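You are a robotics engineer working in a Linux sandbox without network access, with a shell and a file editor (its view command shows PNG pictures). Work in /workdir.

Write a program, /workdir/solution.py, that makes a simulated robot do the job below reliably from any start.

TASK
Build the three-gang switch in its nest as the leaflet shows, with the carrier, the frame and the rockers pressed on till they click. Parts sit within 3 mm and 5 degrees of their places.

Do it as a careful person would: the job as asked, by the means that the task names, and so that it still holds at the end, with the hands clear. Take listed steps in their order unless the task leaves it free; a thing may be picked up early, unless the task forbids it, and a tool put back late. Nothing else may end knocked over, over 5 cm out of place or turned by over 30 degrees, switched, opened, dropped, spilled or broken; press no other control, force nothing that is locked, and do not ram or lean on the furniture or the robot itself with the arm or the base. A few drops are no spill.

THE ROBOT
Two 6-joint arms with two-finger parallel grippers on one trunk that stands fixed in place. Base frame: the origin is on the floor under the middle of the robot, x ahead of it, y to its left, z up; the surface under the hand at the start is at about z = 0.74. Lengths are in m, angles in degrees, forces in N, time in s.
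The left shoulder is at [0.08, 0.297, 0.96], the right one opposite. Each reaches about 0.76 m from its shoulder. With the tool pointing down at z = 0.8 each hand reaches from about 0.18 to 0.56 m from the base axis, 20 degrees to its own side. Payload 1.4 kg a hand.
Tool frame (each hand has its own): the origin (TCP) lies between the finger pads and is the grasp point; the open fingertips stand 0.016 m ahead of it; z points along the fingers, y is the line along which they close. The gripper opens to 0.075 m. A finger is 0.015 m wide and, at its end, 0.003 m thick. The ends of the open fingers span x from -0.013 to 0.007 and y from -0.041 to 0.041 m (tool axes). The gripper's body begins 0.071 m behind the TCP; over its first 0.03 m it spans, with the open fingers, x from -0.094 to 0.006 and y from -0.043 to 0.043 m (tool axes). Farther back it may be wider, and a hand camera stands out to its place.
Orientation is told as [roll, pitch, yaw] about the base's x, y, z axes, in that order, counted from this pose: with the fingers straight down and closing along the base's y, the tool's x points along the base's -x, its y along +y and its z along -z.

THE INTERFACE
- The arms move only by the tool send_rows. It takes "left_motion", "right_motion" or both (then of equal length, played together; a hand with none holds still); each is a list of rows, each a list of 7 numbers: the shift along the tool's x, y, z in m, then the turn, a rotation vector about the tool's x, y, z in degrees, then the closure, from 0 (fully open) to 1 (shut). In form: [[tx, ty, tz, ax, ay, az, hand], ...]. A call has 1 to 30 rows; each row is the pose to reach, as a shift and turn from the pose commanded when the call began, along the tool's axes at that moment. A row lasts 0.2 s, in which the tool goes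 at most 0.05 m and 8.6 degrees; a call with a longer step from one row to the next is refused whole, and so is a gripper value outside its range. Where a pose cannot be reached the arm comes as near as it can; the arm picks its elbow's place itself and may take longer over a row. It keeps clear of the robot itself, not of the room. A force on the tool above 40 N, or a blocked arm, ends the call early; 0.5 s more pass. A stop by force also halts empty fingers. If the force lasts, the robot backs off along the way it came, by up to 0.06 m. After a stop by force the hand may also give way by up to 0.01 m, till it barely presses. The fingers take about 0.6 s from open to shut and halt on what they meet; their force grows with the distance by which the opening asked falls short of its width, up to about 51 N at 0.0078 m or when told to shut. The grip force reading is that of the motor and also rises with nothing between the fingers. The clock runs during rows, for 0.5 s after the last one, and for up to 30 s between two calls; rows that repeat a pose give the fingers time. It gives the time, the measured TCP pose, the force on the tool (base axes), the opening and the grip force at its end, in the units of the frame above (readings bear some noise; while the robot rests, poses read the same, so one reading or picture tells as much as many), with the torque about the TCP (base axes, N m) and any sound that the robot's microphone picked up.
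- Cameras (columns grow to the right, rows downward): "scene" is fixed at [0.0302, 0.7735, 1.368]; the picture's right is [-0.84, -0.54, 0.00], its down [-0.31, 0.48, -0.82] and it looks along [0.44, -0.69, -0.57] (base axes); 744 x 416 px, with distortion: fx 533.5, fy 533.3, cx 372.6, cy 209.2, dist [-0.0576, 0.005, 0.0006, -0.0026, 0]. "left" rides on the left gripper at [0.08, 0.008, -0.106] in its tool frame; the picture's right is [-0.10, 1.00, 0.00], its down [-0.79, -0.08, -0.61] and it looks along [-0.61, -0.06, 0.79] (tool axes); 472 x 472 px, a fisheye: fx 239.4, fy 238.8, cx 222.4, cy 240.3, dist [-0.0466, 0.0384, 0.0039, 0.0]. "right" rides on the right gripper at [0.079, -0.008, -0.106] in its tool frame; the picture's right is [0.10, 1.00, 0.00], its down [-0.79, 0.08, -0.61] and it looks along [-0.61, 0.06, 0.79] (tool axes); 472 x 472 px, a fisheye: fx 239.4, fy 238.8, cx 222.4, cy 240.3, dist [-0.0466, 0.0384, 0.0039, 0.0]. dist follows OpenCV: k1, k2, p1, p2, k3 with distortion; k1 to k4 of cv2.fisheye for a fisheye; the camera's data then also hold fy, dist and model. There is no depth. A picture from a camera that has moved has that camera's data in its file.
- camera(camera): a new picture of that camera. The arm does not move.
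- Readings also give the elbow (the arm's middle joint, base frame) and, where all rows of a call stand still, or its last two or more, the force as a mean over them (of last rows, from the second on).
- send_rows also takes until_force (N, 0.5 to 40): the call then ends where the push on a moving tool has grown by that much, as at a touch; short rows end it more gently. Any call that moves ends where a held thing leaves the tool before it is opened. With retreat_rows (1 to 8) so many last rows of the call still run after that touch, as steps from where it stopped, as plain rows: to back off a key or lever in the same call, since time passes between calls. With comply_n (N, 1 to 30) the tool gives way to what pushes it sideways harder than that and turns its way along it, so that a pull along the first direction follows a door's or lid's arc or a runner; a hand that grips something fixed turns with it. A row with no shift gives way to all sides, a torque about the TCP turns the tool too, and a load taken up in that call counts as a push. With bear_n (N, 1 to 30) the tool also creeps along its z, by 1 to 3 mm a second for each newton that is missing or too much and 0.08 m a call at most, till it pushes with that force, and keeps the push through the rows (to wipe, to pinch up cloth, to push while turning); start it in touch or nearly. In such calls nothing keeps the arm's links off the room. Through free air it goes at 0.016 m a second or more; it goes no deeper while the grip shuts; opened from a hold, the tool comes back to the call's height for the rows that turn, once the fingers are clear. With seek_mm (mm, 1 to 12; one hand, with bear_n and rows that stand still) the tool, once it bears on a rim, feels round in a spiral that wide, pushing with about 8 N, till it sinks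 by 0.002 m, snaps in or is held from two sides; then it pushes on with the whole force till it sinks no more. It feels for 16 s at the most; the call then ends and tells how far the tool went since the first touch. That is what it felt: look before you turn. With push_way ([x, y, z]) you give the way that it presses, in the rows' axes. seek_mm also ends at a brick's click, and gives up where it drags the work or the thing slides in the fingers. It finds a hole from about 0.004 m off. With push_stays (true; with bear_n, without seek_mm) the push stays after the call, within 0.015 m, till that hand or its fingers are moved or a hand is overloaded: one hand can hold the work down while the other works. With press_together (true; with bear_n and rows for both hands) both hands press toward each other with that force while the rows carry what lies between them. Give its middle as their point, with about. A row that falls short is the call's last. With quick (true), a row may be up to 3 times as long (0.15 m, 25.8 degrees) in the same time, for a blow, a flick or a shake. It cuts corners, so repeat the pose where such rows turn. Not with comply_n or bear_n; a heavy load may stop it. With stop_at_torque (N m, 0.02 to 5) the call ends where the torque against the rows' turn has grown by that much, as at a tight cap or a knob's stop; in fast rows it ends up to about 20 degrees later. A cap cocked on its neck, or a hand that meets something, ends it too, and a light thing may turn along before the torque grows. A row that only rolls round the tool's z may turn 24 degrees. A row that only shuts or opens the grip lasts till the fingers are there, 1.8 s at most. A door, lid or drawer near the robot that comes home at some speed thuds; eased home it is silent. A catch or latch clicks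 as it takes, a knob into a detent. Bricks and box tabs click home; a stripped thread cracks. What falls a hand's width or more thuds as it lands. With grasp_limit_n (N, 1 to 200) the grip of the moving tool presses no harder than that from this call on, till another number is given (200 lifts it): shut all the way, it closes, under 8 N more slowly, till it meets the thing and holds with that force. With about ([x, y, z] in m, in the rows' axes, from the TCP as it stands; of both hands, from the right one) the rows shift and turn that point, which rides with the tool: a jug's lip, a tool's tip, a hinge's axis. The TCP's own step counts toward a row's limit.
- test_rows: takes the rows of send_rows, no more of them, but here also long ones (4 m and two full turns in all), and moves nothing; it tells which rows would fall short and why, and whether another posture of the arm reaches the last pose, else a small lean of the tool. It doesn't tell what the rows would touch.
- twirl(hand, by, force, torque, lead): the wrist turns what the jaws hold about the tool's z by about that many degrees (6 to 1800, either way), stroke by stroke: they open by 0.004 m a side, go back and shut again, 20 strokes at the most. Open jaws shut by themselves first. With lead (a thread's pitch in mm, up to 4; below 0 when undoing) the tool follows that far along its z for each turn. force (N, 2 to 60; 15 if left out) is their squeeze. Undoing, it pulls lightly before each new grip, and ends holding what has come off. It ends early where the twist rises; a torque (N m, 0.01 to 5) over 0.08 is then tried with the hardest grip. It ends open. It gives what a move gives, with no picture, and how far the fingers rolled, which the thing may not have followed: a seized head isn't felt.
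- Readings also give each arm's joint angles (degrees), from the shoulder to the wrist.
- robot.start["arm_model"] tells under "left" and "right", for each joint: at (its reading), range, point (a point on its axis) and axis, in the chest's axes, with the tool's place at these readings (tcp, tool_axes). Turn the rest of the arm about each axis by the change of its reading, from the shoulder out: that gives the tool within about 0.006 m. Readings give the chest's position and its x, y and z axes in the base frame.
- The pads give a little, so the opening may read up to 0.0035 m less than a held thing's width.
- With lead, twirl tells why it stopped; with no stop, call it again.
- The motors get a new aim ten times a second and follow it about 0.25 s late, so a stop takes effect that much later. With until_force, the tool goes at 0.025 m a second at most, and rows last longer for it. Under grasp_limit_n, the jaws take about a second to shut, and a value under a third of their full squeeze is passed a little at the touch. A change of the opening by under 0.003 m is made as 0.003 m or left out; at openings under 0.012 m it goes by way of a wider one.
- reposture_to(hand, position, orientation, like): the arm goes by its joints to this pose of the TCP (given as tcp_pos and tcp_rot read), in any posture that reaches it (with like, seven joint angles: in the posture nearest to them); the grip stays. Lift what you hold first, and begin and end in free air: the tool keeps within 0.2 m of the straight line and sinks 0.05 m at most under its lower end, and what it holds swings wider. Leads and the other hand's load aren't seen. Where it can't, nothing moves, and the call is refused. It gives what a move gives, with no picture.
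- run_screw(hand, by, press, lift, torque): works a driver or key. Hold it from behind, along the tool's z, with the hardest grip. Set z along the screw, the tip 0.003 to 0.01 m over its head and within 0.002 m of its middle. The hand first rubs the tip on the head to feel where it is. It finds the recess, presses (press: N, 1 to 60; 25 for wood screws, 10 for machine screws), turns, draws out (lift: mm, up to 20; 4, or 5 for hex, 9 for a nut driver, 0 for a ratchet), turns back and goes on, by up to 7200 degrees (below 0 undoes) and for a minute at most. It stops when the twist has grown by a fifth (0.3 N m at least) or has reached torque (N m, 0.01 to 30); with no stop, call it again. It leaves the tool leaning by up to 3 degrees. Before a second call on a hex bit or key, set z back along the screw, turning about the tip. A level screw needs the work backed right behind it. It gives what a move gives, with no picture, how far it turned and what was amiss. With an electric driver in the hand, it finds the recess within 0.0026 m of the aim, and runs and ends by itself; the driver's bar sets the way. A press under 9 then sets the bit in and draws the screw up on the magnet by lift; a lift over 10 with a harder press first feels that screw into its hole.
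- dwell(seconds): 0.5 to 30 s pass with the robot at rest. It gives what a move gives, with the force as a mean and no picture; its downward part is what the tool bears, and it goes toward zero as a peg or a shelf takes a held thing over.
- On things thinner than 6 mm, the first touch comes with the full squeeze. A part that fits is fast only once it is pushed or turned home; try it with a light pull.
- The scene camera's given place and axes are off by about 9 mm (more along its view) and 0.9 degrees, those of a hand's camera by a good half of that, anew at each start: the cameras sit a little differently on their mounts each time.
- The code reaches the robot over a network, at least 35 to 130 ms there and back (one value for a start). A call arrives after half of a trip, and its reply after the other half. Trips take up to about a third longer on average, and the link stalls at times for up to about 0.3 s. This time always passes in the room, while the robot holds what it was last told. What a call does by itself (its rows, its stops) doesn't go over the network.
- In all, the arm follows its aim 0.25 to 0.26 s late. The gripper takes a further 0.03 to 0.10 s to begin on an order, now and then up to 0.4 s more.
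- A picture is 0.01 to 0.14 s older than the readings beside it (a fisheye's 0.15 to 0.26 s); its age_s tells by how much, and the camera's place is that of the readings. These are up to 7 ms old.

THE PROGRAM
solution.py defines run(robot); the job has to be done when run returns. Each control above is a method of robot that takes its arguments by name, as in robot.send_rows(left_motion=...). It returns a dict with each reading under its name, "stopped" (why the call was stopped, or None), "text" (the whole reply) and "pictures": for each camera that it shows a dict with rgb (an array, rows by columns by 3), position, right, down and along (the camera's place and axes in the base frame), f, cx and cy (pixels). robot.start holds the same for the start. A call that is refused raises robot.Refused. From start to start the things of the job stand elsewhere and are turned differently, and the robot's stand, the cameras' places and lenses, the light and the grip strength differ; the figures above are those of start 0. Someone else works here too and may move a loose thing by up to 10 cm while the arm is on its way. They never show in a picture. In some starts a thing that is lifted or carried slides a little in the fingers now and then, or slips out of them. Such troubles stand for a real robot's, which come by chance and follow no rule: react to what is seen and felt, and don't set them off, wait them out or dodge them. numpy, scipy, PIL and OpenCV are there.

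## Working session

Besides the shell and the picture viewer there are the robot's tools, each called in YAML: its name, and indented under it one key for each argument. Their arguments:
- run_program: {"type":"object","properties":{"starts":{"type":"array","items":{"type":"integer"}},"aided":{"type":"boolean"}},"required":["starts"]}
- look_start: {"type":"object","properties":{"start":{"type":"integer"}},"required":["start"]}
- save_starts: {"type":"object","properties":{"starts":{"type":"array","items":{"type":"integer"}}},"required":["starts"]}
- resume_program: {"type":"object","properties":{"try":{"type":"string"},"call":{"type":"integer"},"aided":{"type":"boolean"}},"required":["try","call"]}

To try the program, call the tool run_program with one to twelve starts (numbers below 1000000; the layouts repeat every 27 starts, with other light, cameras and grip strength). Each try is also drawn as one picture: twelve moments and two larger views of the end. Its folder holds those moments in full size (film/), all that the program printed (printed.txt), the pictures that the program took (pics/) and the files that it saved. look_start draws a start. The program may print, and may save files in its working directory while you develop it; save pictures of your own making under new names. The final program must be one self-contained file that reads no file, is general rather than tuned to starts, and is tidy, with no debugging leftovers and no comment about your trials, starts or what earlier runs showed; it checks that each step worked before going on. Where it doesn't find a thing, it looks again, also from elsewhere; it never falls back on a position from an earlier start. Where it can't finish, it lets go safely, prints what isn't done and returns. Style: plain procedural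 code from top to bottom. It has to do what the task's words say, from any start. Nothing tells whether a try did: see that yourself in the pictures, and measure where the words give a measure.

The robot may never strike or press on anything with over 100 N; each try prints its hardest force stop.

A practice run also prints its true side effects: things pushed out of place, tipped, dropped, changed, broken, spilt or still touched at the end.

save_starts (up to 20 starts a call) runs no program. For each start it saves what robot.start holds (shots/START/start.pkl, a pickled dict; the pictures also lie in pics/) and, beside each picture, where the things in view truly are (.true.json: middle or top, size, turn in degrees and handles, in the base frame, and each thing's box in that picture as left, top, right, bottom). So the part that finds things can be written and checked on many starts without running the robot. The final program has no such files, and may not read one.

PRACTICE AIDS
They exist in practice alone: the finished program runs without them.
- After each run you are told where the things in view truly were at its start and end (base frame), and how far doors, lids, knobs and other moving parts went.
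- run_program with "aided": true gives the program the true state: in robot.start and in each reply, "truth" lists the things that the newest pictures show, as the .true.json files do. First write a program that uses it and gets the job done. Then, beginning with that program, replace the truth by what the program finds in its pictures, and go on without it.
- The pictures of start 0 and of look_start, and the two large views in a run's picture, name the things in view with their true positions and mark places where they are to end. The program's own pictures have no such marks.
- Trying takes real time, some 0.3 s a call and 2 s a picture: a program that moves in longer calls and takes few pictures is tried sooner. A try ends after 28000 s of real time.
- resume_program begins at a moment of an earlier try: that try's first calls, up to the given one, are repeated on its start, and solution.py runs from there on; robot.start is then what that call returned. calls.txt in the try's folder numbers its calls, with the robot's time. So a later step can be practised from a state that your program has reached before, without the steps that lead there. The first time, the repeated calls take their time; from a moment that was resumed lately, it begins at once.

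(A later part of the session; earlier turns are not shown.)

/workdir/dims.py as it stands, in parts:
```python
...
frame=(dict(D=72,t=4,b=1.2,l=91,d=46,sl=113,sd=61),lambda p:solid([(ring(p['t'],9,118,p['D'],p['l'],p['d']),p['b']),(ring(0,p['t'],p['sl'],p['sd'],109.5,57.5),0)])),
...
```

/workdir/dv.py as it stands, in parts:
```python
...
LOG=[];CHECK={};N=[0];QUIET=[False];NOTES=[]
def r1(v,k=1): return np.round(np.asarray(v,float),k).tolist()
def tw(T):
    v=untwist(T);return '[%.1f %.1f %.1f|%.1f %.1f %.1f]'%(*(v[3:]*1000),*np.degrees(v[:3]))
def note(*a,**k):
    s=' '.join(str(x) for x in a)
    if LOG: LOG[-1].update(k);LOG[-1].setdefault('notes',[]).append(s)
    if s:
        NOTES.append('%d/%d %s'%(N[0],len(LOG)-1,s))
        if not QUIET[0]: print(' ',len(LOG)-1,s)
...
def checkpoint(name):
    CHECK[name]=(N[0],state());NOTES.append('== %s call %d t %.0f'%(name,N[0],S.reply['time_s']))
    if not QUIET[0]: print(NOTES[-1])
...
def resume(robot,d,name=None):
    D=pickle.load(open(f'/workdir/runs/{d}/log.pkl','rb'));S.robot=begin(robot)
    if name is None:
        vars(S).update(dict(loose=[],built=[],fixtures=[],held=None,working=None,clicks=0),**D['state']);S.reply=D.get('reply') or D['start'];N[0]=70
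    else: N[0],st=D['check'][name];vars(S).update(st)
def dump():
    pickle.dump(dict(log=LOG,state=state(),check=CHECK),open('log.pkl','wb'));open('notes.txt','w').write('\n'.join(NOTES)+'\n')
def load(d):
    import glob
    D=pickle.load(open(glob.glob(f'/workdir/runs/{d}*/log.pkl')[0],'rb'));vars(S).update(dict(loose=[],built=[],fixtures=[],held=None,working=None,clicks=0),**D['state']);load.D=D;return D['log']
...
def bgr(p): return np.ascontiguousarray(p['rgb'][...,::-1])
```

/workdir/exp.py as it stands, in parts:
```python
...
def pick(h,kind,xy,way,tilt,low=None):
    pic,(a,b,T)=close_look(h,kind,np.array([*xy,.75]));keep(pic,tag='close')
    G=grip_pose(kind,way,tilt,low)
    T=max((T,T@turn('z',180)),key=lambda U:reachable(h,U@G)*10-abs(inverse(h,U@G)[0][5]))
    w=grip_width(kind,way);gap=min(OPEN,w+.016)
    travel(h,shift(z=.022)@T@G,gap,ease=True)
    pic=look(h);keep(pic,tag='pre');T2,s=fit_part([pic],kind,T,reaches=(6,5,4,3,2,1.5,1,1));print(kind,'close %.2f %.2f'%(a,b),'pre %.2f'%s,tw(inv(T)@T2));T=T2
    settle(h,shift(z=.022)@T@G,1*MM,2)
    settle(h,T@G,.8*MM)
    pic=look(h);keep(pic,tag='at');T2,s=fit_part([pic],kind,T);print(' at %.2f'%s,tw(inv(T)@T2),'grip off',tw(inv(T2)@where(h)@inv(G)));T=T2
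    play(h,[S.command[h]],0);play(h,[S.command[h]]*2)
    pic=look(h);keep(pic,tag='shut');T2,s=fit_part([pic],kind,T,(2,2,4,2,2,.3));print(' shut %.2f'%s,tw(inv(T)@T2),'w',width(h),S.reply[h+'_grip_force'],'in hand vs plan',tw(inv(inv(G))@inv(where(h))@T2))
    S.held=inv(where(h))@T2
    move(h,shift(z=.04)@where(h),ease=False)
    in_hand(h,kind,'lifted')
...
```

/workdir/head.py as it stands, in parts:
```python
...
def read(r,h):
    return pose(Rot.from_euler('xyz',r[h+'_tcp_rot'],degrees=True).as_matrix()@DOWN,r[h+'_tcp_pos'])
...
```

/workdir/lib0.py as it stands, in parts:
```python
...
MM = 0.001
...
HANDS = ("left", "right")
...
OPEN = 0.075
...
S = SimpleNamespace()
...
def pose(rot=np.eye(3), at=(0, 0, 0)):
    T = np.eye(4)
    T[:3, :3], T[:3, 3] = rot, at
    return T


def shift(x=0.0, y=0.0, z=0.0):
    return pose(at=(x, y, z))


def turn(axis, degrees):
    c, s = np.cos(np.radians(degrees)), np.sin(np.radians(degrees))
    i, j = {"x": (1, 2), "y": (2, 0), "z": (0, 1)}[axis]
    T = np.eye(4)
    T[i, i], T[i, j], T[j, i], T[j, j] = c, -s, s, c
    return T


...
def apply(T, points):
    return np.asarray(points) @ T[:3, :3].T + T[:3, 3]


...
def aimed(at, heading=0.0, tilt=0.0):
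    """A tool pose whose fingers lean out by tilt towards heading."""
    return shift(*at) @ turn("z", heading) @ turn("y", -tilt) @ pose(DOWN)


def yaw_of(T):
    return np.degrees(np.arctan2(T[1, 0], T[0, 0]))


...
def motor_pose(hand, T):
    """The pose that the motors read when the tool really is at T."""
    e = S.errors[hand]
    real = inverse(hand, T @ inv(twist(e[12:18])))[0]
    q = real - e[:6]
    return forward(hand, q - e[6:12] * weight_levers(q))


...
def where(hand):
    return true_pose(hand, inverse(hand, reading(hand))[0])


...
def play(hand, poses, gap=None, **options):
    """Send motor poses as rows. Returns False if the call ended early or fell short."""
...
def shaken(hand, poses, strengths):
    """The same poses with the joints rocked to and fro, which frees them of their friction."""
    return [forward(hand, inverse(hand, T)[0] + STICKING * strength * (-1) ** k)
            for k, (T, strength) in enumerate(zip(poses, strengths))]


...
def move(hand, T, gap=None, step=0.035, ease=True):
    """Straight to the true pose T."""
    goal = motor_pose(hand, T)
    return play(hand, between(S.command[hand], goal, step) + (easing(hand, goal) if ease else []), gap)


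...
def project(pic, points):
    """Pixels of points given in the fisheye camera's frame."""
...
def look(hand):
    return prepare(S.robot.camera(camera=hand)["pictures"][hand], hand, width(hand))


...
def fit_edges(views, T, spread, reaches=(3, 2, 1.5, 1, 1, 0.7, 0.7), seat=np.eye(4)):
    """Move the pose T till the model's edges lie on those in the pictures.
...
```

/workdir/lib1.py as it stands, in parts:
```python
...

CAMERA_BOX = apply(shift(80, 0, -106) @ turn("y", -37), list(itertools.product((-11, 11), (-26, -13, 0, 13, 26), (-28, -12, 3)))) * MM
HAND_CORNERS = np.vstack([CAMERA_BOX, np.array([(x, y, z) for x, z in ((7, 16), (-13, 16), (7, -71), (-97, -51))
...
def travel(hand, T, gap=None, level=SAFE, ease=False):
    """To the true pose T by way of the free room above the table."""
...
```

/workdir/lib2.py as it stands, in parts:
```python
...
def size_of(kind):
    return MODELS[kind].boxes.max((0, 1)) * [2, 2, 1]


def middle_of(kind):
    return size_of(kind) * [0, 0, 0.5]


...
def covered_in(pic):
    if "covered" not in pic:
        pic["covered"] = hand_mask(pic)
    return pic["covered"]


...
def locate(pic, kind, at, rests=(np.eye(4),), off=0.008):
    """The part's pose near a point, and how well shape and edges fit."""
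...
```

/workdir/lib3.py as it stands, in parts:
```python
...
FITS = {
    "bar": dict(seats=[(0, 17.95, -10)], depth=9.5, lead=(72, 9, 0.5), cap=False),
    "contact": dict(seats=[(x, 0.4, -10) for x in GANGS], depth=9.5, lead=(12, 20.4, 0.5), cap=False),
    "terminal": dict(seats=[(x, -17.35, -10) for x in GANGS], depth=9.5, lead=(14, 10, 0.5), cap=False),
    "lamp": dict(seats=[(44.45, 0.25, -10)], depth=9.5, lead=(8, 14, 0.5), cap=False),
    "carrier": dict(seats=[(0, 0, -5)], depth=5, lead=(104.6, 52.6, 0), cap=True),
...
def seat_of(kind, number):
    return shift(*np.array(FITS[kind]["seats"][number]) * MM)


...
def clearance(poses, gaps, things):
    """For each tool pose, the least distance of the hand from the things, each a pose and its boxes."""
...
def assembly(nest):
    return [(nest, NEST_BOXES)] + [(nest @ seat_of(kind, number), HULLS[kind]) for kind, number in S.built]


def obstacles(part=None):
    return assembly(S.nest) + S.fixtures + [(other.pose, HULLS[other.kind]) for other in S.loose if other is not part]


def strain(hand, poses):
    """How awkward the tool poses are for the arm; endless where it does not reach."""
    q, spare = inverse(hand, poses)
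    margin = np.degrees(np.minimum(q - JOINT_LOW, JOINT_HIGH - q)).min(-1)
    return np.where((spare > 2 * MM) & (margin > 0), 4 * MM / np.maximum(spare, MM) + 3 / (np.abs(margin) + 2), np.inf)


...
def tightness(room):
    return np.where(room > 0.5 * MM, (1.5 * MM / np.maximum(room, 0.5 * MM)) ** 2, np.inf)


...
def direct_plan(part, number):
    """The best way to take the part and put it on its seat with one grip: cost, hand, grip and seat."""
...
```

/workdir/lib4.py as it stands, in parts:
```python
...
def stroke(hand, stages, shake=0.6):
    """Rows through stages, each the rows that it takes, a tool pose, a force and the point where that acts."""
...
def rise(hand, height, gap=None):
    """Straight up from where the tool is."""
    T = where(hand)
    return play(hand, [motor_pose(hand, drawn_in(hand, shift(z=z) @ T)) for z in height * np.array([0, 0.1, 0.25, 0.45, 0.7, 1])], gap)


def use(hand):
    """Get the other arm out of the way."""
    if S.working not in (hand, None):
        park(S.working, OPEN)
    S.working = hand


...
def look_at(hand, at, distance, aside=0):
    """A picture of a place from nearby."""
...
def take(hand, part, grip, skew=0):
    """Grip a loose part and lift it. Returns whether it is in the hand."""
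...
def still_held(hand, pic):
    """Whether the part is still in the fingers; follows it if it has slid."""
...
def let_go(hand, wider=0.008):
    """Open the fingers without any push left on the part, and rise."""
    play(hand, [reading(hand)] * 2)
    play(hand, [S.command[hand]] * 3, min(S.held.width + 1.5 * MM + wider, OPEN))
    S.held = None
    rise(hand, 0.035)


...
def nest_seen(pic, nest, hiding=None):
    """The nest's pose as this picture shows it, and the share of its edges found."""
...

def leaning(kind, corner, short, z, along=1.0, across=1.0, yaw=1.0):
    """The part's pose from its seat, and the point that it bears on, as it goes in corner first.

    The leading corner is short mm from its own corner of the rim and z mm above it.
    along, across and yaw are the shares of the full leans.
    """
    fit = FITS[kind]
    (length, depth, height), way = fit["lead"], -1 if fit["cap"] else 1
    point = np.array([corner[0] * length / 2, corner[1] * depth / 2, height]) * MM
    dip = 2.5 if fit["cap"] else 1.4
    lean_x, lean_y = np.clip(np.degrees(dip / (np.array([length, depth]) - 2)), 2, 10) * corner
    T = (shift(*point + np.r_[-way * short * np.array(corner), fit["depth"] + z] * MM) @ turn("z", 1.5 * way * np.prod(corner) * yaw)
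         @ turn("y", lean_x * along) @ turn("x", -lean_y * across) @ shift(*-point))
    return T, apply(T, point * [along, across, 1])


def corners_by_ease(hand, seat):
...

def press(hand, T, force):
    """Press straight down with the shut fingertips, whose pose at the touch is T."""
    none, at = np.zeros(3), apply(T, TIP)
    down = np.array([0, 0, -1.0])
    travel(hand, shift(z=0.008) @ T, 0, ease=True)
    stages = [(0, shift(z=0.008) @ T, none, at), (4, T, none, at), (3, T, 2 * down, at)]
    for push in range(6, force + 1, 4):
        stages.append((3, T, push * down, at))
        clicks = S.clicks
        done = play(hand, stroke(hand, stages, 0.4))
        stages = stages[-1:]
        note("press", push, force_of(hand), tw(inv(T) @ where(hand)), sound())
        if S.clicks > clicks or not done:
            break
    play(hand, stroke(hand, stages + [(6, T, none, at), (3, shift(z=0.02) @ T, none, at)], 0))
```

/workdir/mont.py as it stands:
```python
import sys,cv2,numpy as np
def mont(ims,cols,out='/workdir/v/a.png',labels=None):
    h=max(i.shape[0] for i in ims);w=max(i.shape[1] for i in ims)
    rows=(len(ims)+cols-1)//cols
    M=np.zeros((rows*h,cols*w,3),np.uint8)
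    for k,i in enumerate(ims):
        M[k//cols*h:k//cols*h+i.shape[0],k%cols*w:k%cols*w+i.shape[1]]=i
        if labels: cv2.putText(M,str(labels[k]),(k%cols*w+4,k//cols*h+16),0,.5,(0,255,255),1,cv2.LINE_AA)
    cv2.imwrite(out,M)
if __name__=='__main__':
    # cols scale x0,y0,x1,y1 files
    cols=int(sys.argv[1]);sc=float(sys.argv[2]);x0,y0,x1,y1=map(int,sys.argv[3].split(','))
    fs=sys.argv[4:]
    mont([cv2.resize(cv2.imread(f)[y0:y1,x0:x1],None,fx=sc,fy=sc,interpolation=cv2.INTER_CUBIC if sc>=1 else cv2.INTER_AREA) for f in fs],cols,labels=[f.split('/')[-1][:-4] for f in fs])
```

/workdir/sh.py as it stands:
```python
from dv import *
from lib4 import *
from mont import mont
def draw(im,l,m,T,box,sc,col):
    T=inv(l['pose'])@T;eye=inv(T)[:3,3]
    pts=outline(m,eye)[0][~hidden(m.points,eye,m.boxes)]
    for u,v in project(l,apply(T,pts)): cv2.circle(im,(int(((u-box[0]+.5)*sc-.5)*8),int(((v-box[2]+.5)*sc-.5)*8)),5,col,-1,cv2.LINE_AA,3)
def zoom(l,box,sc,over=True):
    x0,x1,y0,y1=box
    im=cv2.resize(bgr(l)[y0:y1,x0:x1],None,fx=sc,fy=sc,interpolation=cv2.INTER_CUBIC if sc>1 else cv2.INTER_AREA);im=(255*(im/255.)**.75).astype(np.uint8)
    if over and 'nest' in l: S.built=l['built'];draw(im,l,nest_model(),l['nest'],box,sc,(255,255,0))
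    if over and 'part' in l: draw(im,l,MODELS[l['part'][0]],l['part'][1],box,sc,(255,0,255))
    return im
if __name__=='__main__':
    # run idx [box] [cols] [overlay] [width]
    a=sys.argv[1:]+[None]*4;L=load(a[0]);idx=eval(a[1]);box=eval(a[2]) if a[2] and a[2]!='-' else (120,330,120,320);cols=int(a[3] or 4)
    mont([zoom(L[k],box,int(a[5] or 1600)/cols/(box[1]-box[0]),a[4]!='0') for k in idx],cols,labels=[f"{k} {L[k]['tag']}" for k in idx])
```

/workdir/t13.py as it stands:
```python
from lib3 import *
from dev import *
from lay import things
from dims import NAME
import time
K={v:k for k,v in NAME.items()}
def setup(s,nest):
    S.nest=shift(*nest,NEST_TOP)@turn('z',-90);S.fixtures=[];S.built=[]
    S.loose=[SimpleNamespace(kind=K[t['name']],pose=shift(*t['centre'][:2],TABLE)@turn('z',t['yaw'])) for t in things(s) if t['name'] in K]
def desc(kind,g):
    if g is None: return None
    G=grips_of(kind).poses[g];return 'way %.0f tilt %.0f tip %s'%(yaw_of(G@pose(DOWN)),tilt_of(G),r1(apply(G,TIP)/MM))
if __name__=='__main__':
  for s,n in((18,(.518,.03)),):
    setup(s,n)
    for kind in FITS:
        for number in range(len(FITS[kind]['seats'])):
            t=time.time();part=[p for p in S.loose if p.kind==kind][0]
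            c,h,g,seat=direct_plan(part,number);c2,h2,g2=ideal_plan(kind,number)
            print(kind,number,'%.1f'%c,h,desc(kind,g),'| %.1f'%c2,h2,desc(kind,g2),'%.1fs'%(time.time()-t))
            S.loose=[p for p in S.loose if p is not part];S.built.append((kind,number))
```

resume_program:
  try: "011_start18"
  call: 70

```text
start 18: the program crashed; ended at 359 s after 81 calls; force stops 0; side effects: gang contact0 is still touched; picture: runs/019_start18/film.png
truly, at the start (base frame, m): common bar middle [0.498, 0.199, 0.749], turned 39.0 degrees; neon lamp block middle [0.425, 0.092, 0.749], turned -15.0 degrees; screw terminal middle [0.488, 0.373, 0.749], turned 169.0 degrees; seesaw contact middle [0.352, -0.023, 0.749], turned 143.0 degrees; plunger toggle middle [0.65, -0.013, 0.753], turned 17.0 degrees; screw terminal middle [0.541, 0.411, 0.749], turned -100.0 degrees; seesaw contact middle [0.613, 0.186, 0.749], turned -31.0 degrees; plunger toggle middle [0.387, -0.088, 0.753], turned -50.0 degrees; screw terminal middle [0.588, -0.064, 0.749], turned -15.0 degrees; seesaw contact middle [0.439, 0.272, 0.749], turned 119.0 degrees; plunger toggle middle [0.625, -0.279, 0.753], turned -160.0 degrees; toggle carrier middle [0.399, 0.18, 0.749], turned -85.0 degrees; gold frame middle [0.512, -0.213, 0.744], turned -140.0 degrees; white rocker middle [0.376, 0.021, 0.746], turned -89.0 degrees; white rocker middle [0.739, -0.214, 0.746], turned -38.0 degrees; white rocker middle [0.531, -0.107, 0.746], turned 128.0 degrees
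truly, at the end (base frame, m): common bar middle [0.536, 0.031, 0.763], turned -90.0 degrees; neon lamp block middle [0.425, 0.092, 0.749], turned -15.0 degrees; seesaw contact middle [0.518, 0.059, 0.789], turned -90.0 degrees; plunger toggle middle [0.65, -0.013, 0.753], turned 17.0 degrees; screw terminal middle [0.541, 0.411, 0.749], turned -100.0 degrees; seesaw contact middle [0.613, 0.186, 0.749], turned -31.0 degrees; plunger toggle middle [0.387, -0.088, 0.753], turned -50.0 degrees; screw terminal middle [0.588, -0.064, 0.749], turned -15.0 degrees; seesaw contact middle [0.439, 0.272, 0.749], turned 119.0 degrees; plunger toggle middle [0.625, -0.279, 0.753], turned -160.0 degrees; toggle carrier middle [0.399, 0.18, 0.749], turned -85.0 degrees; gold frame middle [0.512, -0.213, 0.744], turned -140.0 degrees; white rocker middle [0.376, 0.021, 0.746], turned -89.0 degrees; white rocker middle [0.739, -0.214, 0.746], turned -38.0 degrees; white rocker middle [0.531, -0.107, 0.746], turned 128.0 degrees; switch housing middle [0.518, 0.03, 0.757], turned -90.0 degrees
  0 close 0.80 0.59
bar 0 left 3.6 way 0 tilt 24 tip [2.7, 0.0, 12.0]
  1 pre 0.80 [-1.1 0.2 -0.1|0.1 0.2 -0.4]
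  1 off [0.0 -0.4 1.4|0.0 -0.1 -0.1]
  2 shut 0.70 w 8.0 [-0.7 -0.0 0.9|0.0 0.1 -0.0]
== held bar0 call 83 t 162
  3 held 0.70 [-0.3 0.1 -0.4|0.0 -0.1 -0.1]
  3 nest 0.70 [0.2 -0.3 0.5|0.2 -0.1 -0.1] (1, -1)
  4 held 0.64 [0.2 -0.0 0.2|-0.0 -0.1 0.0]
  4 in 0.65 [0.3 -0.1 2.5|-1.0 0.4 -0.2] read [-0.9 0.1 3.0|-0.1 0.3 0.0]
== done bar0 call 94 t 190
  6 close 0.80 0.83
contact 0 left 2.4 way 90 tilt 15 tip [0.0, 0.0, 12.0]
  7 pre 0.73 [1.1 0.3 0.1|0.1 -0.0 0.1]
  7 off [1.6 -0.4 1.5|0.2 0.1 -0.1]
  8 shut 0.78 w 10.9 [0.9 0.9 2.1|0.1 -0.0 0.0]
== held contact0 call 107 t 226
  9 held 0.72 [-0.7 -0.0 -0.1|0.0 0.0 -0.0]
  9 nest 0.72 [0.3 -0.4 0.7|0.1 0.5 0.1] (-1, 1)
  10 held 0.79 [-0.1 0.1 0.1|0.0 -0.0 0.0]
  10 in 0.69 [-11.3 8.8 9.8|1.9 1.5 0.7] read [-9.0 7.7 8.6|1.2 1.3 0.4]
  11 held 0.70 [-0.2 0.1 0.1|0.2 0.0 -0.0]
  11 nest 0.74 [0.5 -0.1 0.1|0.0 0.5 0.0] (-1, -1)
  12 held 0.76 [0.0 0.1 0.1|0.2 -0.0 0.0]
  12 in 0.76 [-2.8 -2.3 9.4|-0.3 1.1 -0.2] read [-3.3 -2.2 8.0|-0.3 0.5 -0.3]
  13 held 0.74 [-0.1 -0.1 -0.1|0.1 0.0 -0.0]
  13 nest 0.78 [0.0 0.1 -0.5|-0.0 -0.0 -0.2] (-1, 1)
  14 held 0.72 [0.1 0.2 0.2|0.2 -0.0 -0.0]
  14 in 0.74 [-10.0 4.1 9.1|0.4 1.2 0.1] read [-7.9 2.8 9.1|0.6 1.1 -0.0]
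  15 held 0.65 [-0.1 -0.0 -0.0|0.1 0.0 -0.0]
  15 nest 0.75 [-0.1 0.3 0.0|-0.2 0.0 -0.0] (-1, -1)
  16 held 0.67 [0.2 0.2 0.2|0.0 -0.0 -0.0]
  16 in 0.76 [-0.6 0.2 5.6|-0.5 0.4 -0.1] read [-0.6 -0.3 4.6|-0.2 0.3 -0.2]
  17 held 0.68 [-0.1 -0.3 -0.3|0.0 0.0 -0.0]
  17 nest 0.77 [-0.3 0.3 -0.5|0.1 -0.1 -0.2] (-1, 1)
  18 held 0.77 [0.1 0.2 0.2|0.1 -0.0 -0.0]
  18 in 0.75 [-8.9 4.0 8.9|0.8 0.7 -0.2] read [-6.7 2.8 8.5|0.4 0.9 -0.1]
  19 held 0.64 [-0.1 -0.0 -0.1|0.1 0.0 -0.0]
  19 nest 0.75 [-0.6 0.6 -0.2|-0.2 -0.0 0.0] (-1, -1)
  20 held 0.73 [0.1 0.2 0.2|0.1 -0.0 -0.0]
  20 in 0.74 [-0.6 2.2 9.6|0.5 0.0 -0.4] read [-0.2 2.0 9.1|0.7 0.1 -0.3]
Traceback (most recent call last):
  File "solution.py", line 23, in run
    for k in range(3): one('contact',k)
                       ~~~^^^^^^^^^^^^^
  File "solution.py", line 15, in one
    assert ok
           ^^
AssertionError
```

```bash
cd /workdir && python3 sh.py 019 "[5,7,8,9,10,12,16,20]" "(150,300,150,290)" 4 0
```

```text
(no output)
```

View /workdir/v/a.png

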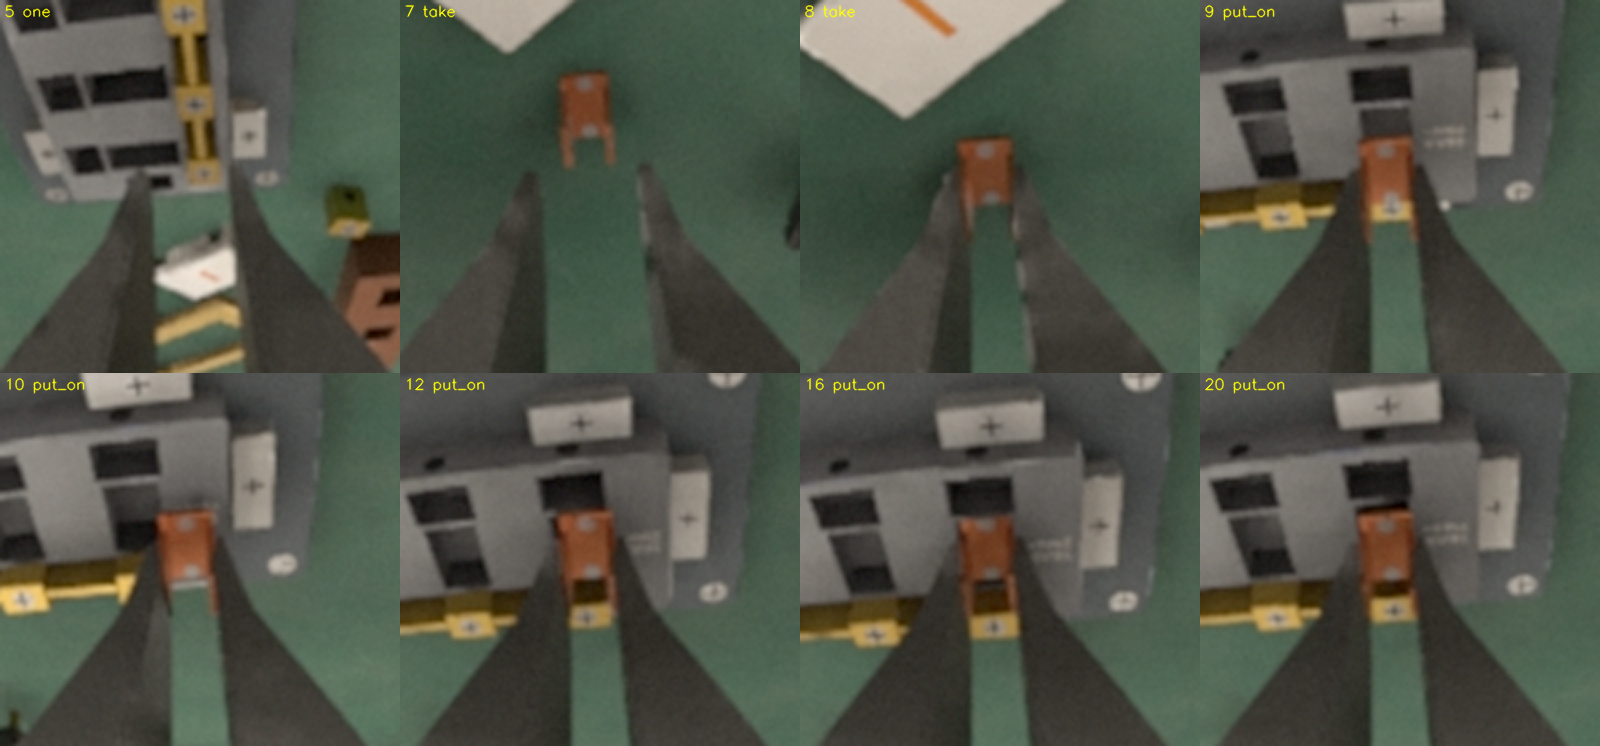

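```bash
cd /workdir
cat > solution.py <<'E'
import sys;sys.path.insert(0,'/workdir')
from dv import *
from lib4 import *
import t13
def run(robot):
  try:
    resume(robot,'011_start18');N=S.nest;t13.setup(18,(0,0));S.nest=N
    for p in S.loose: p.pose=shift(-.002,-.01)@p.pose
    for kind in FITS:
      for ax in(0,90):
        best=None
        for p in [p for p in S.loose if p.kind==kind]:
          for h in HANDS:
            for f in(0,180):
              for d in(0,8,-8,16,-16,25,-25):
                hd=yaw_of(p.pose)+ax+f+d;T=aimed((0,0,0),hd,56);dist=.038+size_of(kind)[0 if ax==0 else 1]/2
                c=p.pose[:3,3]-dist*np.array([np.cos(np.radians(hd)),np.sin(np.radians(hd)),0])+[0,0,.0135]
                T=shift(*c-apply(T,S.mount[h][:3,3]))@T
                cost=strain(h,T[None])[0]+tightness(clearance(T[None],0.,obstacles())-.002)[0]+abs(d)/20+(np.inf if T[0,3]>.66 or (T[1,3]<-.08 and T[0,3]>.5) else 0)
                if best is None or cost<best[0]: best=(cost,h,T,d)
        print(kind,ax,r1(best[0]),best[1],best[3])
        if best[0]<8:
            h=best[1];use(h);travel(h,best[2],0,ease=True);look(h);LOG[-1]['tag']=f'{kind} {ax}'
    use('left');travel('left',aimed((.36,.03,.9),-90,40));travel('right',aimed((.36,-.13,.95),90,70),OPEN);look('right');look('left')
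  finally: dump()
E
```

```text
(no output)
```

resume_program:
  try: "011_start18"
  call: 70

```text
start 18: the program ran to its end; ended at 258 s after 39 calls; force stops 0; side effects: none; picture: runs/020_start18/film.png
truly, at the start (base frame, m): common bar middle [0.498, 0.199, 0.749], turned 39.0 degrees; neon lamp block middle [0.425, 0.092, 0.749], turned -15.0 degrees; screw terminal middle [0.488, 0.373, 0.749], turned 169.0 degrees; seesaw contact middle [0.352, -0.023, 0.749], turned 143.0 degrees; plunger toggle middle [0.65, -0.013, 0.753], turned 17.0 degrees; screw terminal middle [0.541, 0.411, 0.749], turned -100.0 degrees; seesaw contact middle [0.613, 0.186, 0.749], turned -31.0 degrees; plunger toggle middle [0.387, -0.088, 0.753], turned -50.0 degrees; screw terminal middle [0.588, -0.064, 0.749], turned -15.0 degrees; seesaw contact middle [0.439, 0.272, 0.749], turned 119.0 degrees; plunger toggle middle [0.625, -0.279, 0.753], turned -160.0 degrees; toggle carrier middle [0.399, 0.18, 0.749], turned -85.0 degrees; gold frame middle [0.512, -0.213, 0.744], turned -140.0 degrees; white rocker middle [0.376, 0.021, 0.746], turned -89.0 degrees; white rocker middle [0.739, -0.214, 0.746], turned -38.0 degrees; white rocker middle [0.531, -0.107, 0.746], turned 128.0 degrees
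truly, at the end (base frame, m): common bar middle [0.498, 0.199, 0.749], turned 39.0 degrees; neon lamp block middle [0.425, 0.092, 0.749], turned -15.0 degrees; screw terminal middle [0.488, 0.373, 0.749], turned 169.0 degrees; seesaw contact middle [0.352, -0.023, 0.749], turned 143.0 degrees; plunger toggle middle [0.65, -0.013, 0.753], turned 17.0 degrees; screw terminal middle [0.541, 0.411, 0.749], turned -100.0 degrees; seesaw contact middle [0.613, 0.186, 0.749], turned -31.0 degrees; plunger toggle middle [0.394, -0.096, 0.748], turned -45.0 degrees; screw terminal middle [0.588, -0.064, 0.749], turned -15.0 degrees; seesaw contact middle [0.439, 0.272, 0.749], turned 119.0 degrees; plunger toggle middle [0.625, -0.279, 0.753], turned -160.0 degrees; toggle carrier middle [0.399, 0.18, 0.749], turned -85.0 degrees; gold frame middle [0.512, -0.213, 0.744], turned -140.0 degrees; white rocker middle [0.376, 0.021, 0.746], turned -90.0 degrees; white rocker middle [0.739, -0.214, 0.746], turned -38.0 degrees; white rocker middle [0.531, -0.107, 0.746], turned 128.0 degrees
bar 0 inf left 0
bar 90 inf left 0
contact 0 0.1 right 0
contact 90 0.2 right 0
terminal 0 0.1 left 0
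terminal 90 0.1 left 0
lamp 0 inf left 0
lamp 90 inf left 0
carrier 0 inf left 0
carrier 90 0.3 right 0
toggle 0 1.3 right 0
toggle 90 0.1 right 0
frame 0 inf left 0
frame 90 2.1 right -25
rocker 0 0.2 left 0
rocker 90 0.1 right 0
```

```bash
cd /workdir && python3 sh.py 020 "range(12)" "(82,382,130,320)" 4 0 1900
```

```text
(no output)
```

View /workdir/v/a.png

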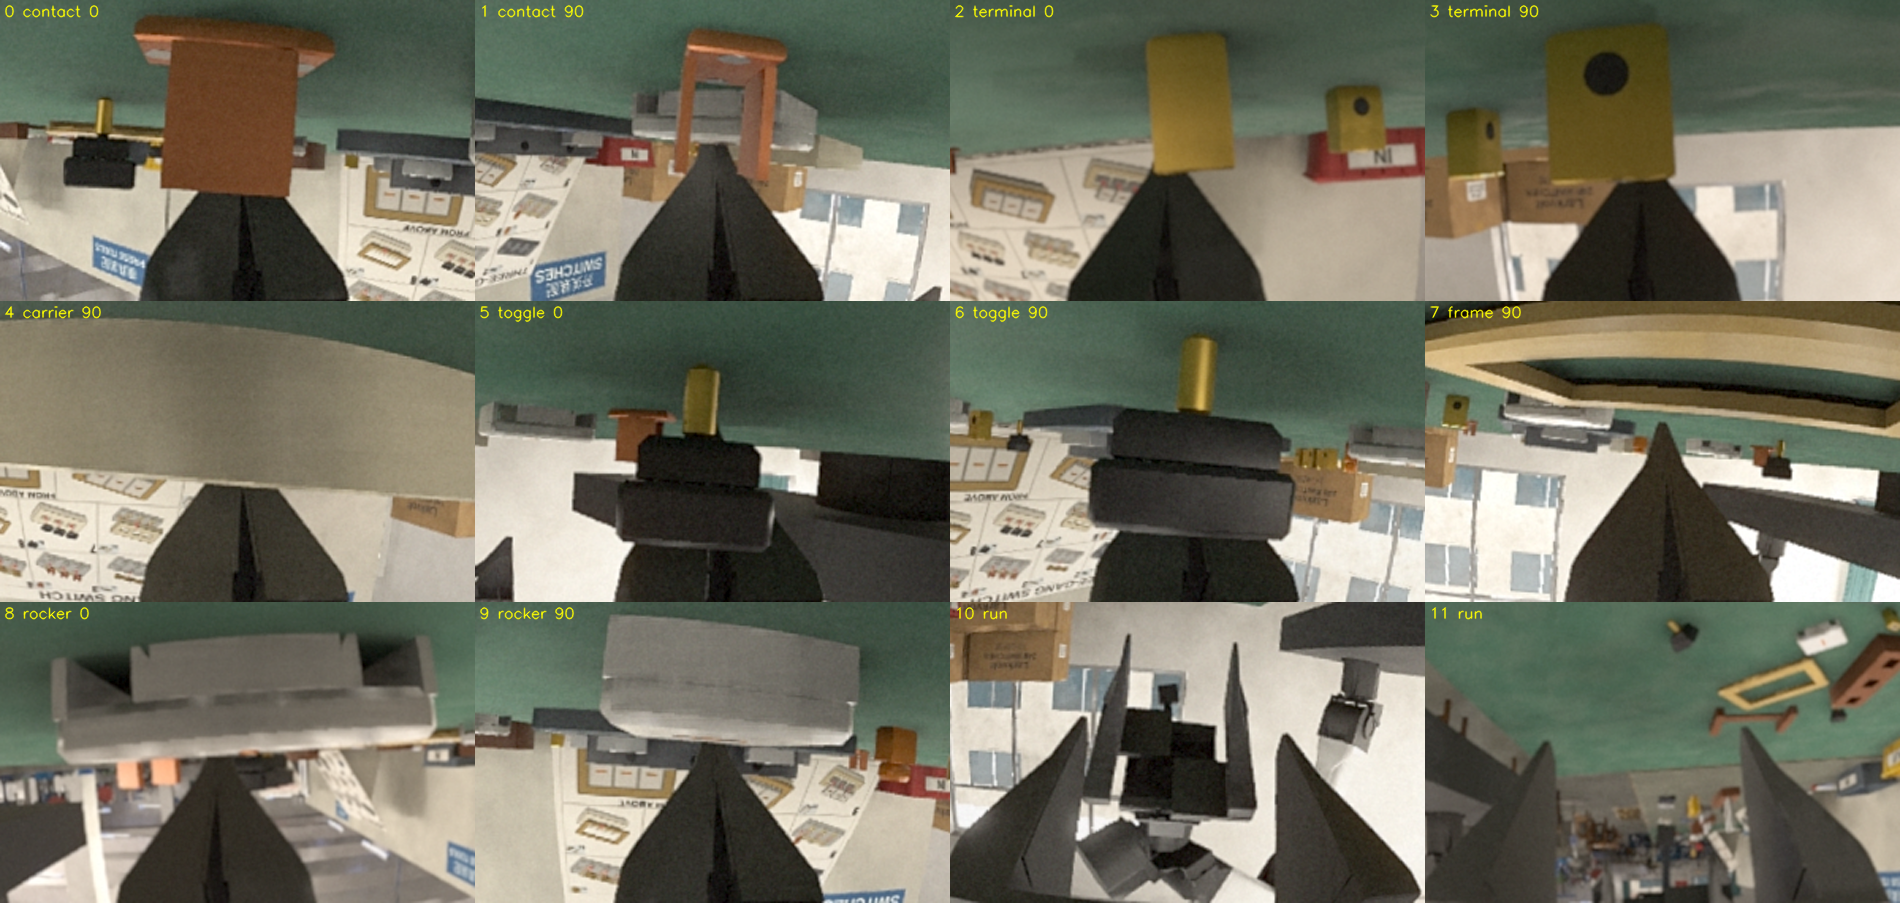

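```bash
cd /workdir && cat > t14.py <<'E'
from sh import *
L=load('020');ims=[]
# rectify on a vertical plane at given distance ahead of the camera; 16 px/mm, mm grid
for k,d,wd in((0,.038,14),(1,.038,14),(2,.038,14),(3,.038,14),(5,.0405,14),(6,.0405,14),(8,.039,28),(9,.038,28)):
    l=L[k];C=l['pose'];f=C[:3,2]*[1,1,0];f/=norm(f);r=np.cross(f,[0,0,1])
    s=wd*2/470
    u,v=np.meshgrid(np.arange(-235,235)*s*MM,(np.arange(380,0,-1)*s-3)*MM)
    P=C[:3,3]*[1,1,0]+f*d+u[...,None]*r+np.dstack([0*v,0*v,v+TABLE+(0.004 if k in(5,6) else 0)])
    im=cv2.remap(bgr(l),project(l,apply(inv(C),P)).astype(np.float32),None,cv2.INTER_CUBIC);im=(255*(im/255.)**.7).astype(np.uint8)
    for m in range(-30,30): cv2.line(im,(int(235+m/s),370),(int(235+m/s),379-5*(m%5!=0)),(255,255,255));cv2.line(im,(0,int(380-(m+3)/s)),(9-5*(m%5!=0),int(380-(m+3)/s)),(255,255,255))
    ims.append(im)
mont(ims,4)
E
python3 t14.py
```

```text
(no output)
```

View /workdir/v/a.png

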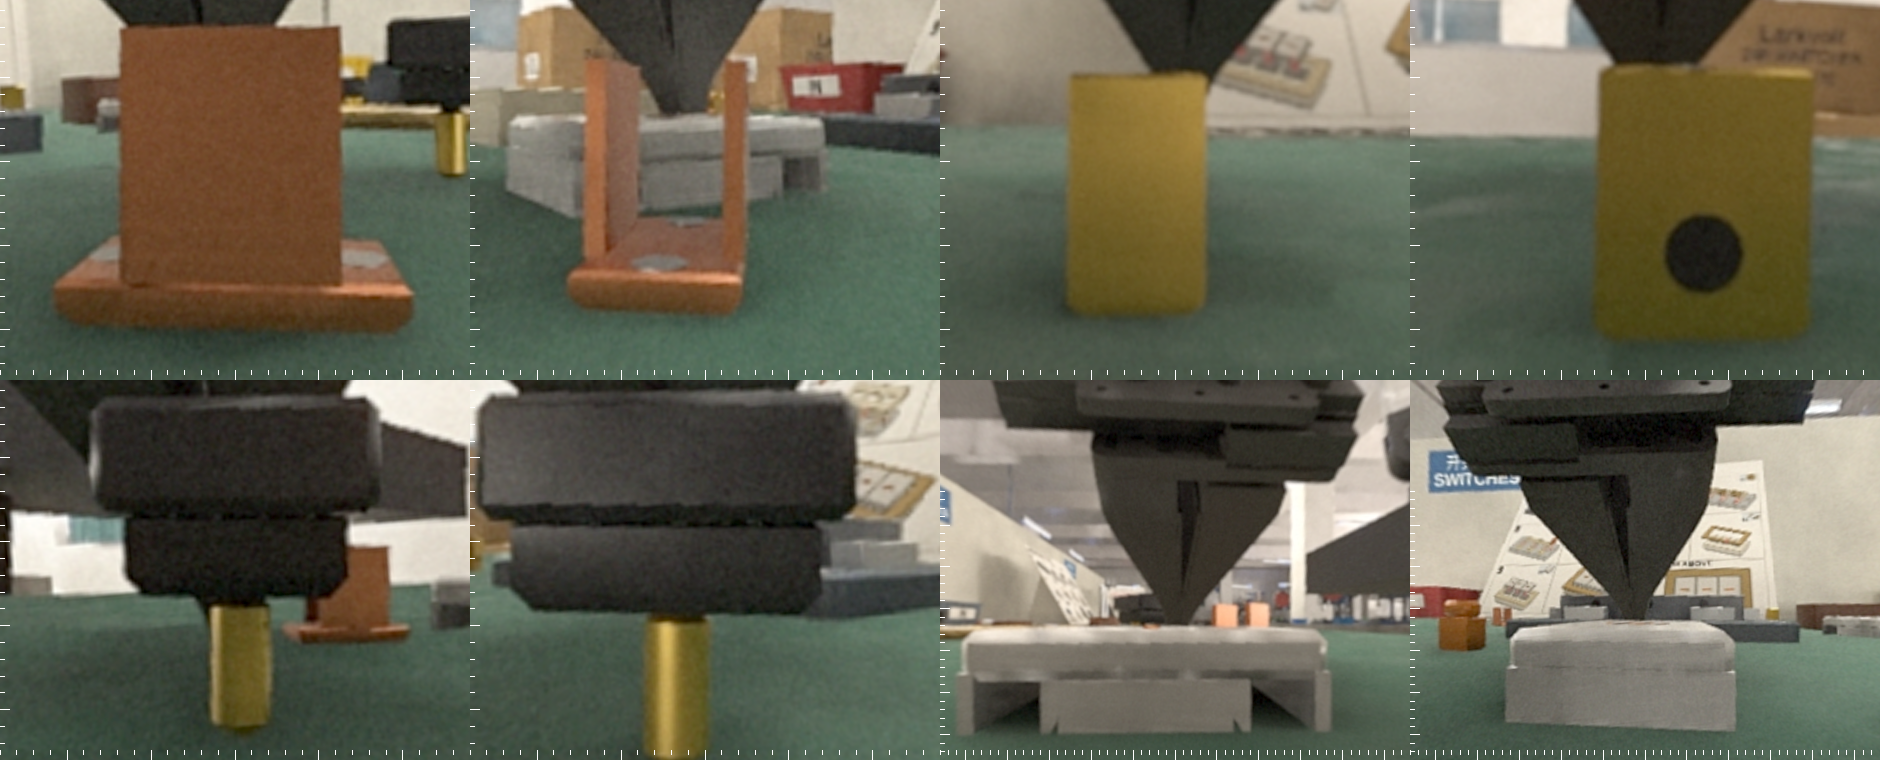

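```bash
cd /workdir
sed -i 's/(-11, 11), (-26, -13, 0, 13, 26), (-28, -12, 3)/(-11, 11), (-14, -5, 5, 14), (-28, -17, -7, 3)/' lib1.py
cat > ex2.py <<'E'
from dv import *
from lib4 import *
import lib4
def measure(h,nest,number,flip):
    kind=S.held.kind;pic=look(h);q=QUIET[0];QUIET[0]=True;still_held(h,pic);QUIET[0]=q
    seen,score=nest_seen(pic,nest,(kind,where(h)@S.held.pose));note(nest=seen)
    return inv(seen@seat_of(kind,number)@flip)@where(h)@S.held.pose,seen
def xyz(m): return '(%.1f %.1f %.1f)'%tuple(m[:3,3]/MM)
def lean2(kind,corner,short,z,share,dip):
    fit=FITS[kind];(L,D,H),way=fit['lead'],-1 if fit['cap'] else 1
    p=np.array([corner[0]*L/2,corner[1]*D/2,H])*MM
    lx,ly=np.clip(np.degrees(dip/(np.array([L,D])-2)),2,14)*corner
    T=shift(*p+np.r_[-way*short*np.array(corner),fit['depth']+z]*MM)@turn('y',lx*share)@turn('x',-ly*share)@shift(*-p)
    return T,apply(T,p*[share,share,1])
def deep(h,seat,corner,N,Lat,dip):
    kind=S.held.kind;fit=FITS[kind];way=np.array(corner)*(-1 if fit['cap'] else 1);st=[]
    for rows,side,down,short,z,share in[(0,0,0,2.5,4,1),(5,0,0,2.5,-2,1),(3,0,N,2.5,-2,1),(8,Lat,N,-.5,-3,1),(8,Lat*.6,N,0,-4,0),(6,0,N+1,0,-fit['depth'],0)]:
        T,at=lean2(kind,corner,short,z,share,dip);st.append((rows,seat@T@inv(S.held.pose),seat[:3,:3]@np.r_[side*way,-down],apply(seat,at)))
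    move(h,st[0][1],step=.01);play(h,stroke(h,st))
def circle_push(h,seat,N,Lat,rock=0,first=True,n=18):
    kind=S.held.kind;fit=FITS[kind];M=seat@shift(z=(fit['depth']-1)*MM);at=apply(M,(0,0,fit['lead'][2]*MM));H=inv(S.held.pose);F=lambda x,y,d:seat[:3,:3]@[x,y,-d]
    st=[(0,shift(z=.005)@M@H,F(0,0,0),at),(4,M@H,F(0,0,0),at),(3,M@H,F(0,0,N),at)] if first else [(0,M@H,F(0,0,N),at)]
    for k in range(n):
        a=k*2*np.pi/6;r=min(1,(k+1)/4,(n-k)/8);c,s=r*np.cos(a),r*np.sin(a)
        st.append((1,M@turn('y',rock*c)@turn('x',-rock*s)@H,F(Lat*c,Lat*s,N),at))
    st.append((3,shift(z=-.005)@M@H,F(0,0,N),at))
    if first: move(h,st[0][1],step=.01)
    play(h,stroke(h,st))
def out(h,seat,above):
    T=where(h);play(h,shaken(h,[motor_pose(h,shift(z=z*MM)@T) for z in(0,0,2,4,7,10,13,16,20)],[.7]*9));move(h,above@inv(S.held.pose),step=.01)
def trials(h,number,flip,variants,n,err=1.5,seed=0):
    kind=S.held.kind;rng=np.random.default_rng(seed);up=shift(z=(FITS[kind]['depth']+10)*MM)@seat_of(kind,number)@flip
    travel(h,S.nest@up@inv(S.held.pose),ease=True);res={v:[] for v in variants}
    for k in range(n):
        e=rng.uniform(-err,err,2)*MM
        for v in variants:
            m,nest=measure(h,S.nest,number,flip);seat=nest@seat_of(kind,number)@flip@shift(*e);o=[]
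            if v[0]=='deep':
                deep(h,seat,corners_by_ease(h,seat)[k%2],*v[1:]);m,_=measure(h,nest,number,flip);o.append(xyz(m))
            else:
                for r in range(3):
                    circle_push(h,seat,*v[1:],first=r==0);m,_=measure(h,nest,number,flip);o.append(xyz(m))
                    if m[2,3]<(FITS[kind]['depth']-2.5)*MM: break
                    seat=seat@shift(*-m[:2,3])
            res[v].append(('' if m[2,3]<(FITS[kind]['depth']-2.5)*MM else 'X')+''.join(o));out(h,seat,nest@up)
    for v in variants: print(v,*res[v],sep=' | ')
E
cat > solution.py <<'E'
import sys;sys.path.insert(0,'/workdir')
from ex2 import *
def run(robot):
  try:
    resume(robot,'019_start18','held contact0');QUIET[0]=True
    trials('left',0,np.eye(4),[('deep',3,1.5,2.6),('flat',4,2.5,0),('flat',3,1.5,4)],6)
  finally: dump()
E
```

```text
(no output)
```

resume_program:
  try: "019_start18"
  call: 107

```text
start 18: the program ran to its end; ended at 552 s after 114 calls; force stops 0; side effects: gang contact0 is still touched; picture: runs/021_start18/film.png
truly, at the start (base frame, m): common bar middle [0.498, 0.199, 0.749], turned 39.0 degrees; neon lamp block middle [0.425, 0.092, 0.749], turned -15.0 degrees; screw terminal middle [0.488, 0.373, 0.749], turned 169.0 degrees; seesaw contact middle [0.352, -0.023, 0.749], turned 143.0 degrees; plunger toggle middle [0.65, -0.013, 0.753], turned 17.0 degrees; screw terminal middle [0.541, 0.411, 0.749], turned -100.0 degrees; seesaw contact middle [0.613, 0.186, 0.749], turned -31.0 degrees; plunger toggle middle [0.387, -0.088, 0.753], turned -50.0 degrees; screw terminal middle [0.588, -0.064, 0.749], turned -15.0 degrees; seesaw contact middle [0.439, 0.272, 0.749], turned 119.0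 degrees; plunger toggle middle [0.625, -0.279, 0.753], turned -160.0 degrees; toggle carrier middle [0.399, 0.18, 0.749], turned -85.0 degrees; gold frame middle [0.512, -0.213, 0.744], turned -140.0 degrees; white rocker middle [0.376, 0.021, 0.746], turned -89.0 degrees; white rocker middle [0.739, -0.214, 0.746], turned -38.0 degrees; white rocker middle [0.531, -0.107, 0.746], turned 128.0 degrees
truly, at the end (base frame, m): common bar middle [0.535, 0.03, 0.763], turned -90.0 degrees; neon lamp block middle [0.425, 0.092, 0.749], turned -15.0 degrees; seesaw contact middle [0.517, 0.059, 0.782], turned -90.0 degrees; plunger toggle middle [0.65, -0.013, 0.753], turned 17.0 degrees; screw terminal middle [0.541, 0.411, 0.749], turned -100.0 degrees; seesaw contact middle [0.613, 0.186, 0.749], turned -31.0 degrees; plunger toggle middle [0.387, -0.088, 0.753], turned -50.0 degrees; screw terminal middle [0.588, -0.064, 0.749], turned -15.0 degrees; seesaw contact middle [0.439, 0.272, 0.749], turned 119.0 degrees; plunger toggle middle [0.625, -0.279, 0.753], turned -160.0 degrees; toggle carrier middle [0.399, 0.18, 0.749], turned -85.0 degrees; gold frame middle [0.512, -0.213, 0.744], turned -140.0 degrees; white rocker middle [0.376, 0.021, 0.746], turned -89.0 degrees; white rocker middle [0.739, -0.214, 0.746], turned -38.0 degrees; white rocker middle [0.531, -0.107, 0.746], turned 128.0 degrees; switch housing middle [0.518, 0.03, 0.757], turned -90.0 degrees
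('deep', 3, 1.5, 2.6) | (-0.3 1.1 5.0) | X(-5.6 -2.7 9.5) | (-0.2 1.0 5.3) | X(-5.1 -1.9 9.5) | (-0.8 1.2 5.6) | (-0.7 -0.2 5.7)
('flat', 4, 2.5, 0) | (-0.4 0.0 5.2) | (-3.5 -0.9 9.3)(0.4 0.8 4.8) | (-0.7 0.3 5.0) | (-0.3 -0.0 5.4) | (-0.7 -0.1 5.9) | (-0.7 -0.3 5.9)
('flat', 3, 1.5, 4) | (0.5 0.3 5.2) | (-0.7 0.4 7.2)(-0.2 0.3 5.4) | (-0.1 0.6 5.0) | (0.3 1.5 6.8) | (0.7 -0.3 6.0) | (0.3 0.2 5.5)
```

```bash
cd /workdir
python3 - <<'E'
s=open('lib4.py').read()
a=s.index("def leaning(");b=s.index("def press(")
s=s[:a]+'''def miss_of(hand, nest, seat):
    """How far the held part is from its seat in a new picture, and the nest's pose in that; None if it is lost."""
    pic = look(hand)
    if not still_held(hand, pic):
        return None, nest
    nest, score = nest_seen(pic, nest, (S.held.kind, where(hand) @ S.held.pose))
    miss = inv(nest @ seat) @ where(hand) @ S.held.pose
    note("nest %.2f" % score, "miss", tw(miss), nest=nest)
    return miss, nest


def feel_in(hand, seat, landed):
    """Bear on the rim with the held part, circle and rock it till its chamfers take it in, and sink it."""
    fit, grip = FITS[S.held.kind], inv(S.held.pose)
    length, depth, height = np.array(fit["lead"]) * MM
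    rim = seat @ shift(z=(fit["depth"] - 1) * MM + height)
    rock_x, rock_y = np.minimum(np.degrees(0.8 * MM / np.array([depth, length])), 3)

    def stage(rows, z, down, x=0.0, y=0.0):
        T = rim @ turn("y", rock_y * x) @ turn("x", -rock_x * y) @ shift(z=z * MM - height)
        return rows, T @ grip, seat[:3, :3] @ [2.2 * x, 2.2 * y, -down], rim[:3, 3]

    stages = [stage(0, 0, 4)] if landed else [stage(0, 5, 0), stage(4, 0, 0), stage(3, 0, 4)]
    if not landed:
        move(hand, stages[0][1], step=0.01)
    for k in range(18):
        share = min(1, (k + 1) / 4, (18 - k) / 8)
        stages.append(stage(1, 0, 4, share * np.cos(k * np.pi / 3), share * np.sin(k * np.pi / 3)))
    return play(hand, stroke(hand, stages + [stage(4, 1 - fit["depth"], 4)]))


def put_on(hand, seat):
    """Work the held part onto its seat, which is given in the nest's frame. Returns whether it is on."""
    fit, nest = FITS[S.held.kind], S.nest
    above = shift(z=(fit["depth"] + 13) * MM) @ seat
    for attempt in range(3):
        travel(hand, nest @ above @ inv(S.held.pose), ease=True)
        miss, nest = miss_of(hand, nest, seat)
        aim = nest @ seat
        for landed in (False, True, True):
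            if miss is None:
                return False
            feel_in(hand, aim, landed)
            miss, nest = miss_of(hand, nest, seat)
            if miss is not None and miss[2, 3] < (fit["depth"] - 2.5) * MM:
                return True
            aim = aim @ shift(*-miss[:2, 3])
        rise(hand, 0.015)
    return False


'''+s[b:]
open('lib4.py','w').write(s)
E
cat > ex3.py <<'E'
from dv import *
from lib4 import *
import t13
def one(kind,number,which=0):
    part=[p for p in S.loose if p.kind==kind][which]
    h=direct_plan(part,number)[1] or 'left'
    pic=look_at(h,apply(part.pose,middle_of(kind)),.17 if size_of(kind)[0]<.05 else .21)
    a,b,part.pose=locate(pic,kind,apply(part.pose,middle_of(kind)),off=.02);note('close %.2f %.2f'%(a,b),part=(kind,part.pose))
    c,h,g,seat=direct_plan(part,number);print(kind,number,h,'%.1f'%c,t13.desc(kind,g))
    assert take(h,part,g)
    S.seat=inv(S.nest)@seat
    checkpoint(f'held {kind}{number}')
    finish(kind,number)
def finish(kind,number):
    h=S.working
    assert put_on(h,S.seat)
    let_go(h);pic=look(h);N,s=nest_seen(pic,S.nest,(kind,S.nest@S.seat))
    P=N@S.seat;m=MODELS[kind];m=SimpleNamespace(**dict(vars(m),boxes=np.vstack([m.boxes]+[b+(inv(N@seat_of(kind,number))@T)[:3,3] for T,b in assembly(N)])))
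    r=max((fit_edges([(pic,pic['pose'],m,covered_in(pic))],N@seat_of(kind,number)@shift(z=z*MM),(1,1,1,.3,.3,2))[::-1] for z in(-2,0,2,4,6)),key=lambda r:r[0])
    note('after %.2f %.2f'%(s,r[0]),tw(inv(N@seat_of(kind,number))@r[1]),nest=N,part=(kind,r[1]))
    S.built.append((kind,number))
    checkpoint(f'done {kind}{number}')
E
cat > solution.py <<'E'
import sys;sys.path.insert(0,'/workdir')
from ex3 import *
def run(robot):
  try:
    resume(robot,'019_start18','held contact0');S.seat=seat_of('contact',0)
    finish('contact',0)
    for k in (1,2): one('contact',k)
    for k in range(3): one('terminal',k)
    one('lamp',0)
  finally: dump()
E
```

```text
(no output)
```

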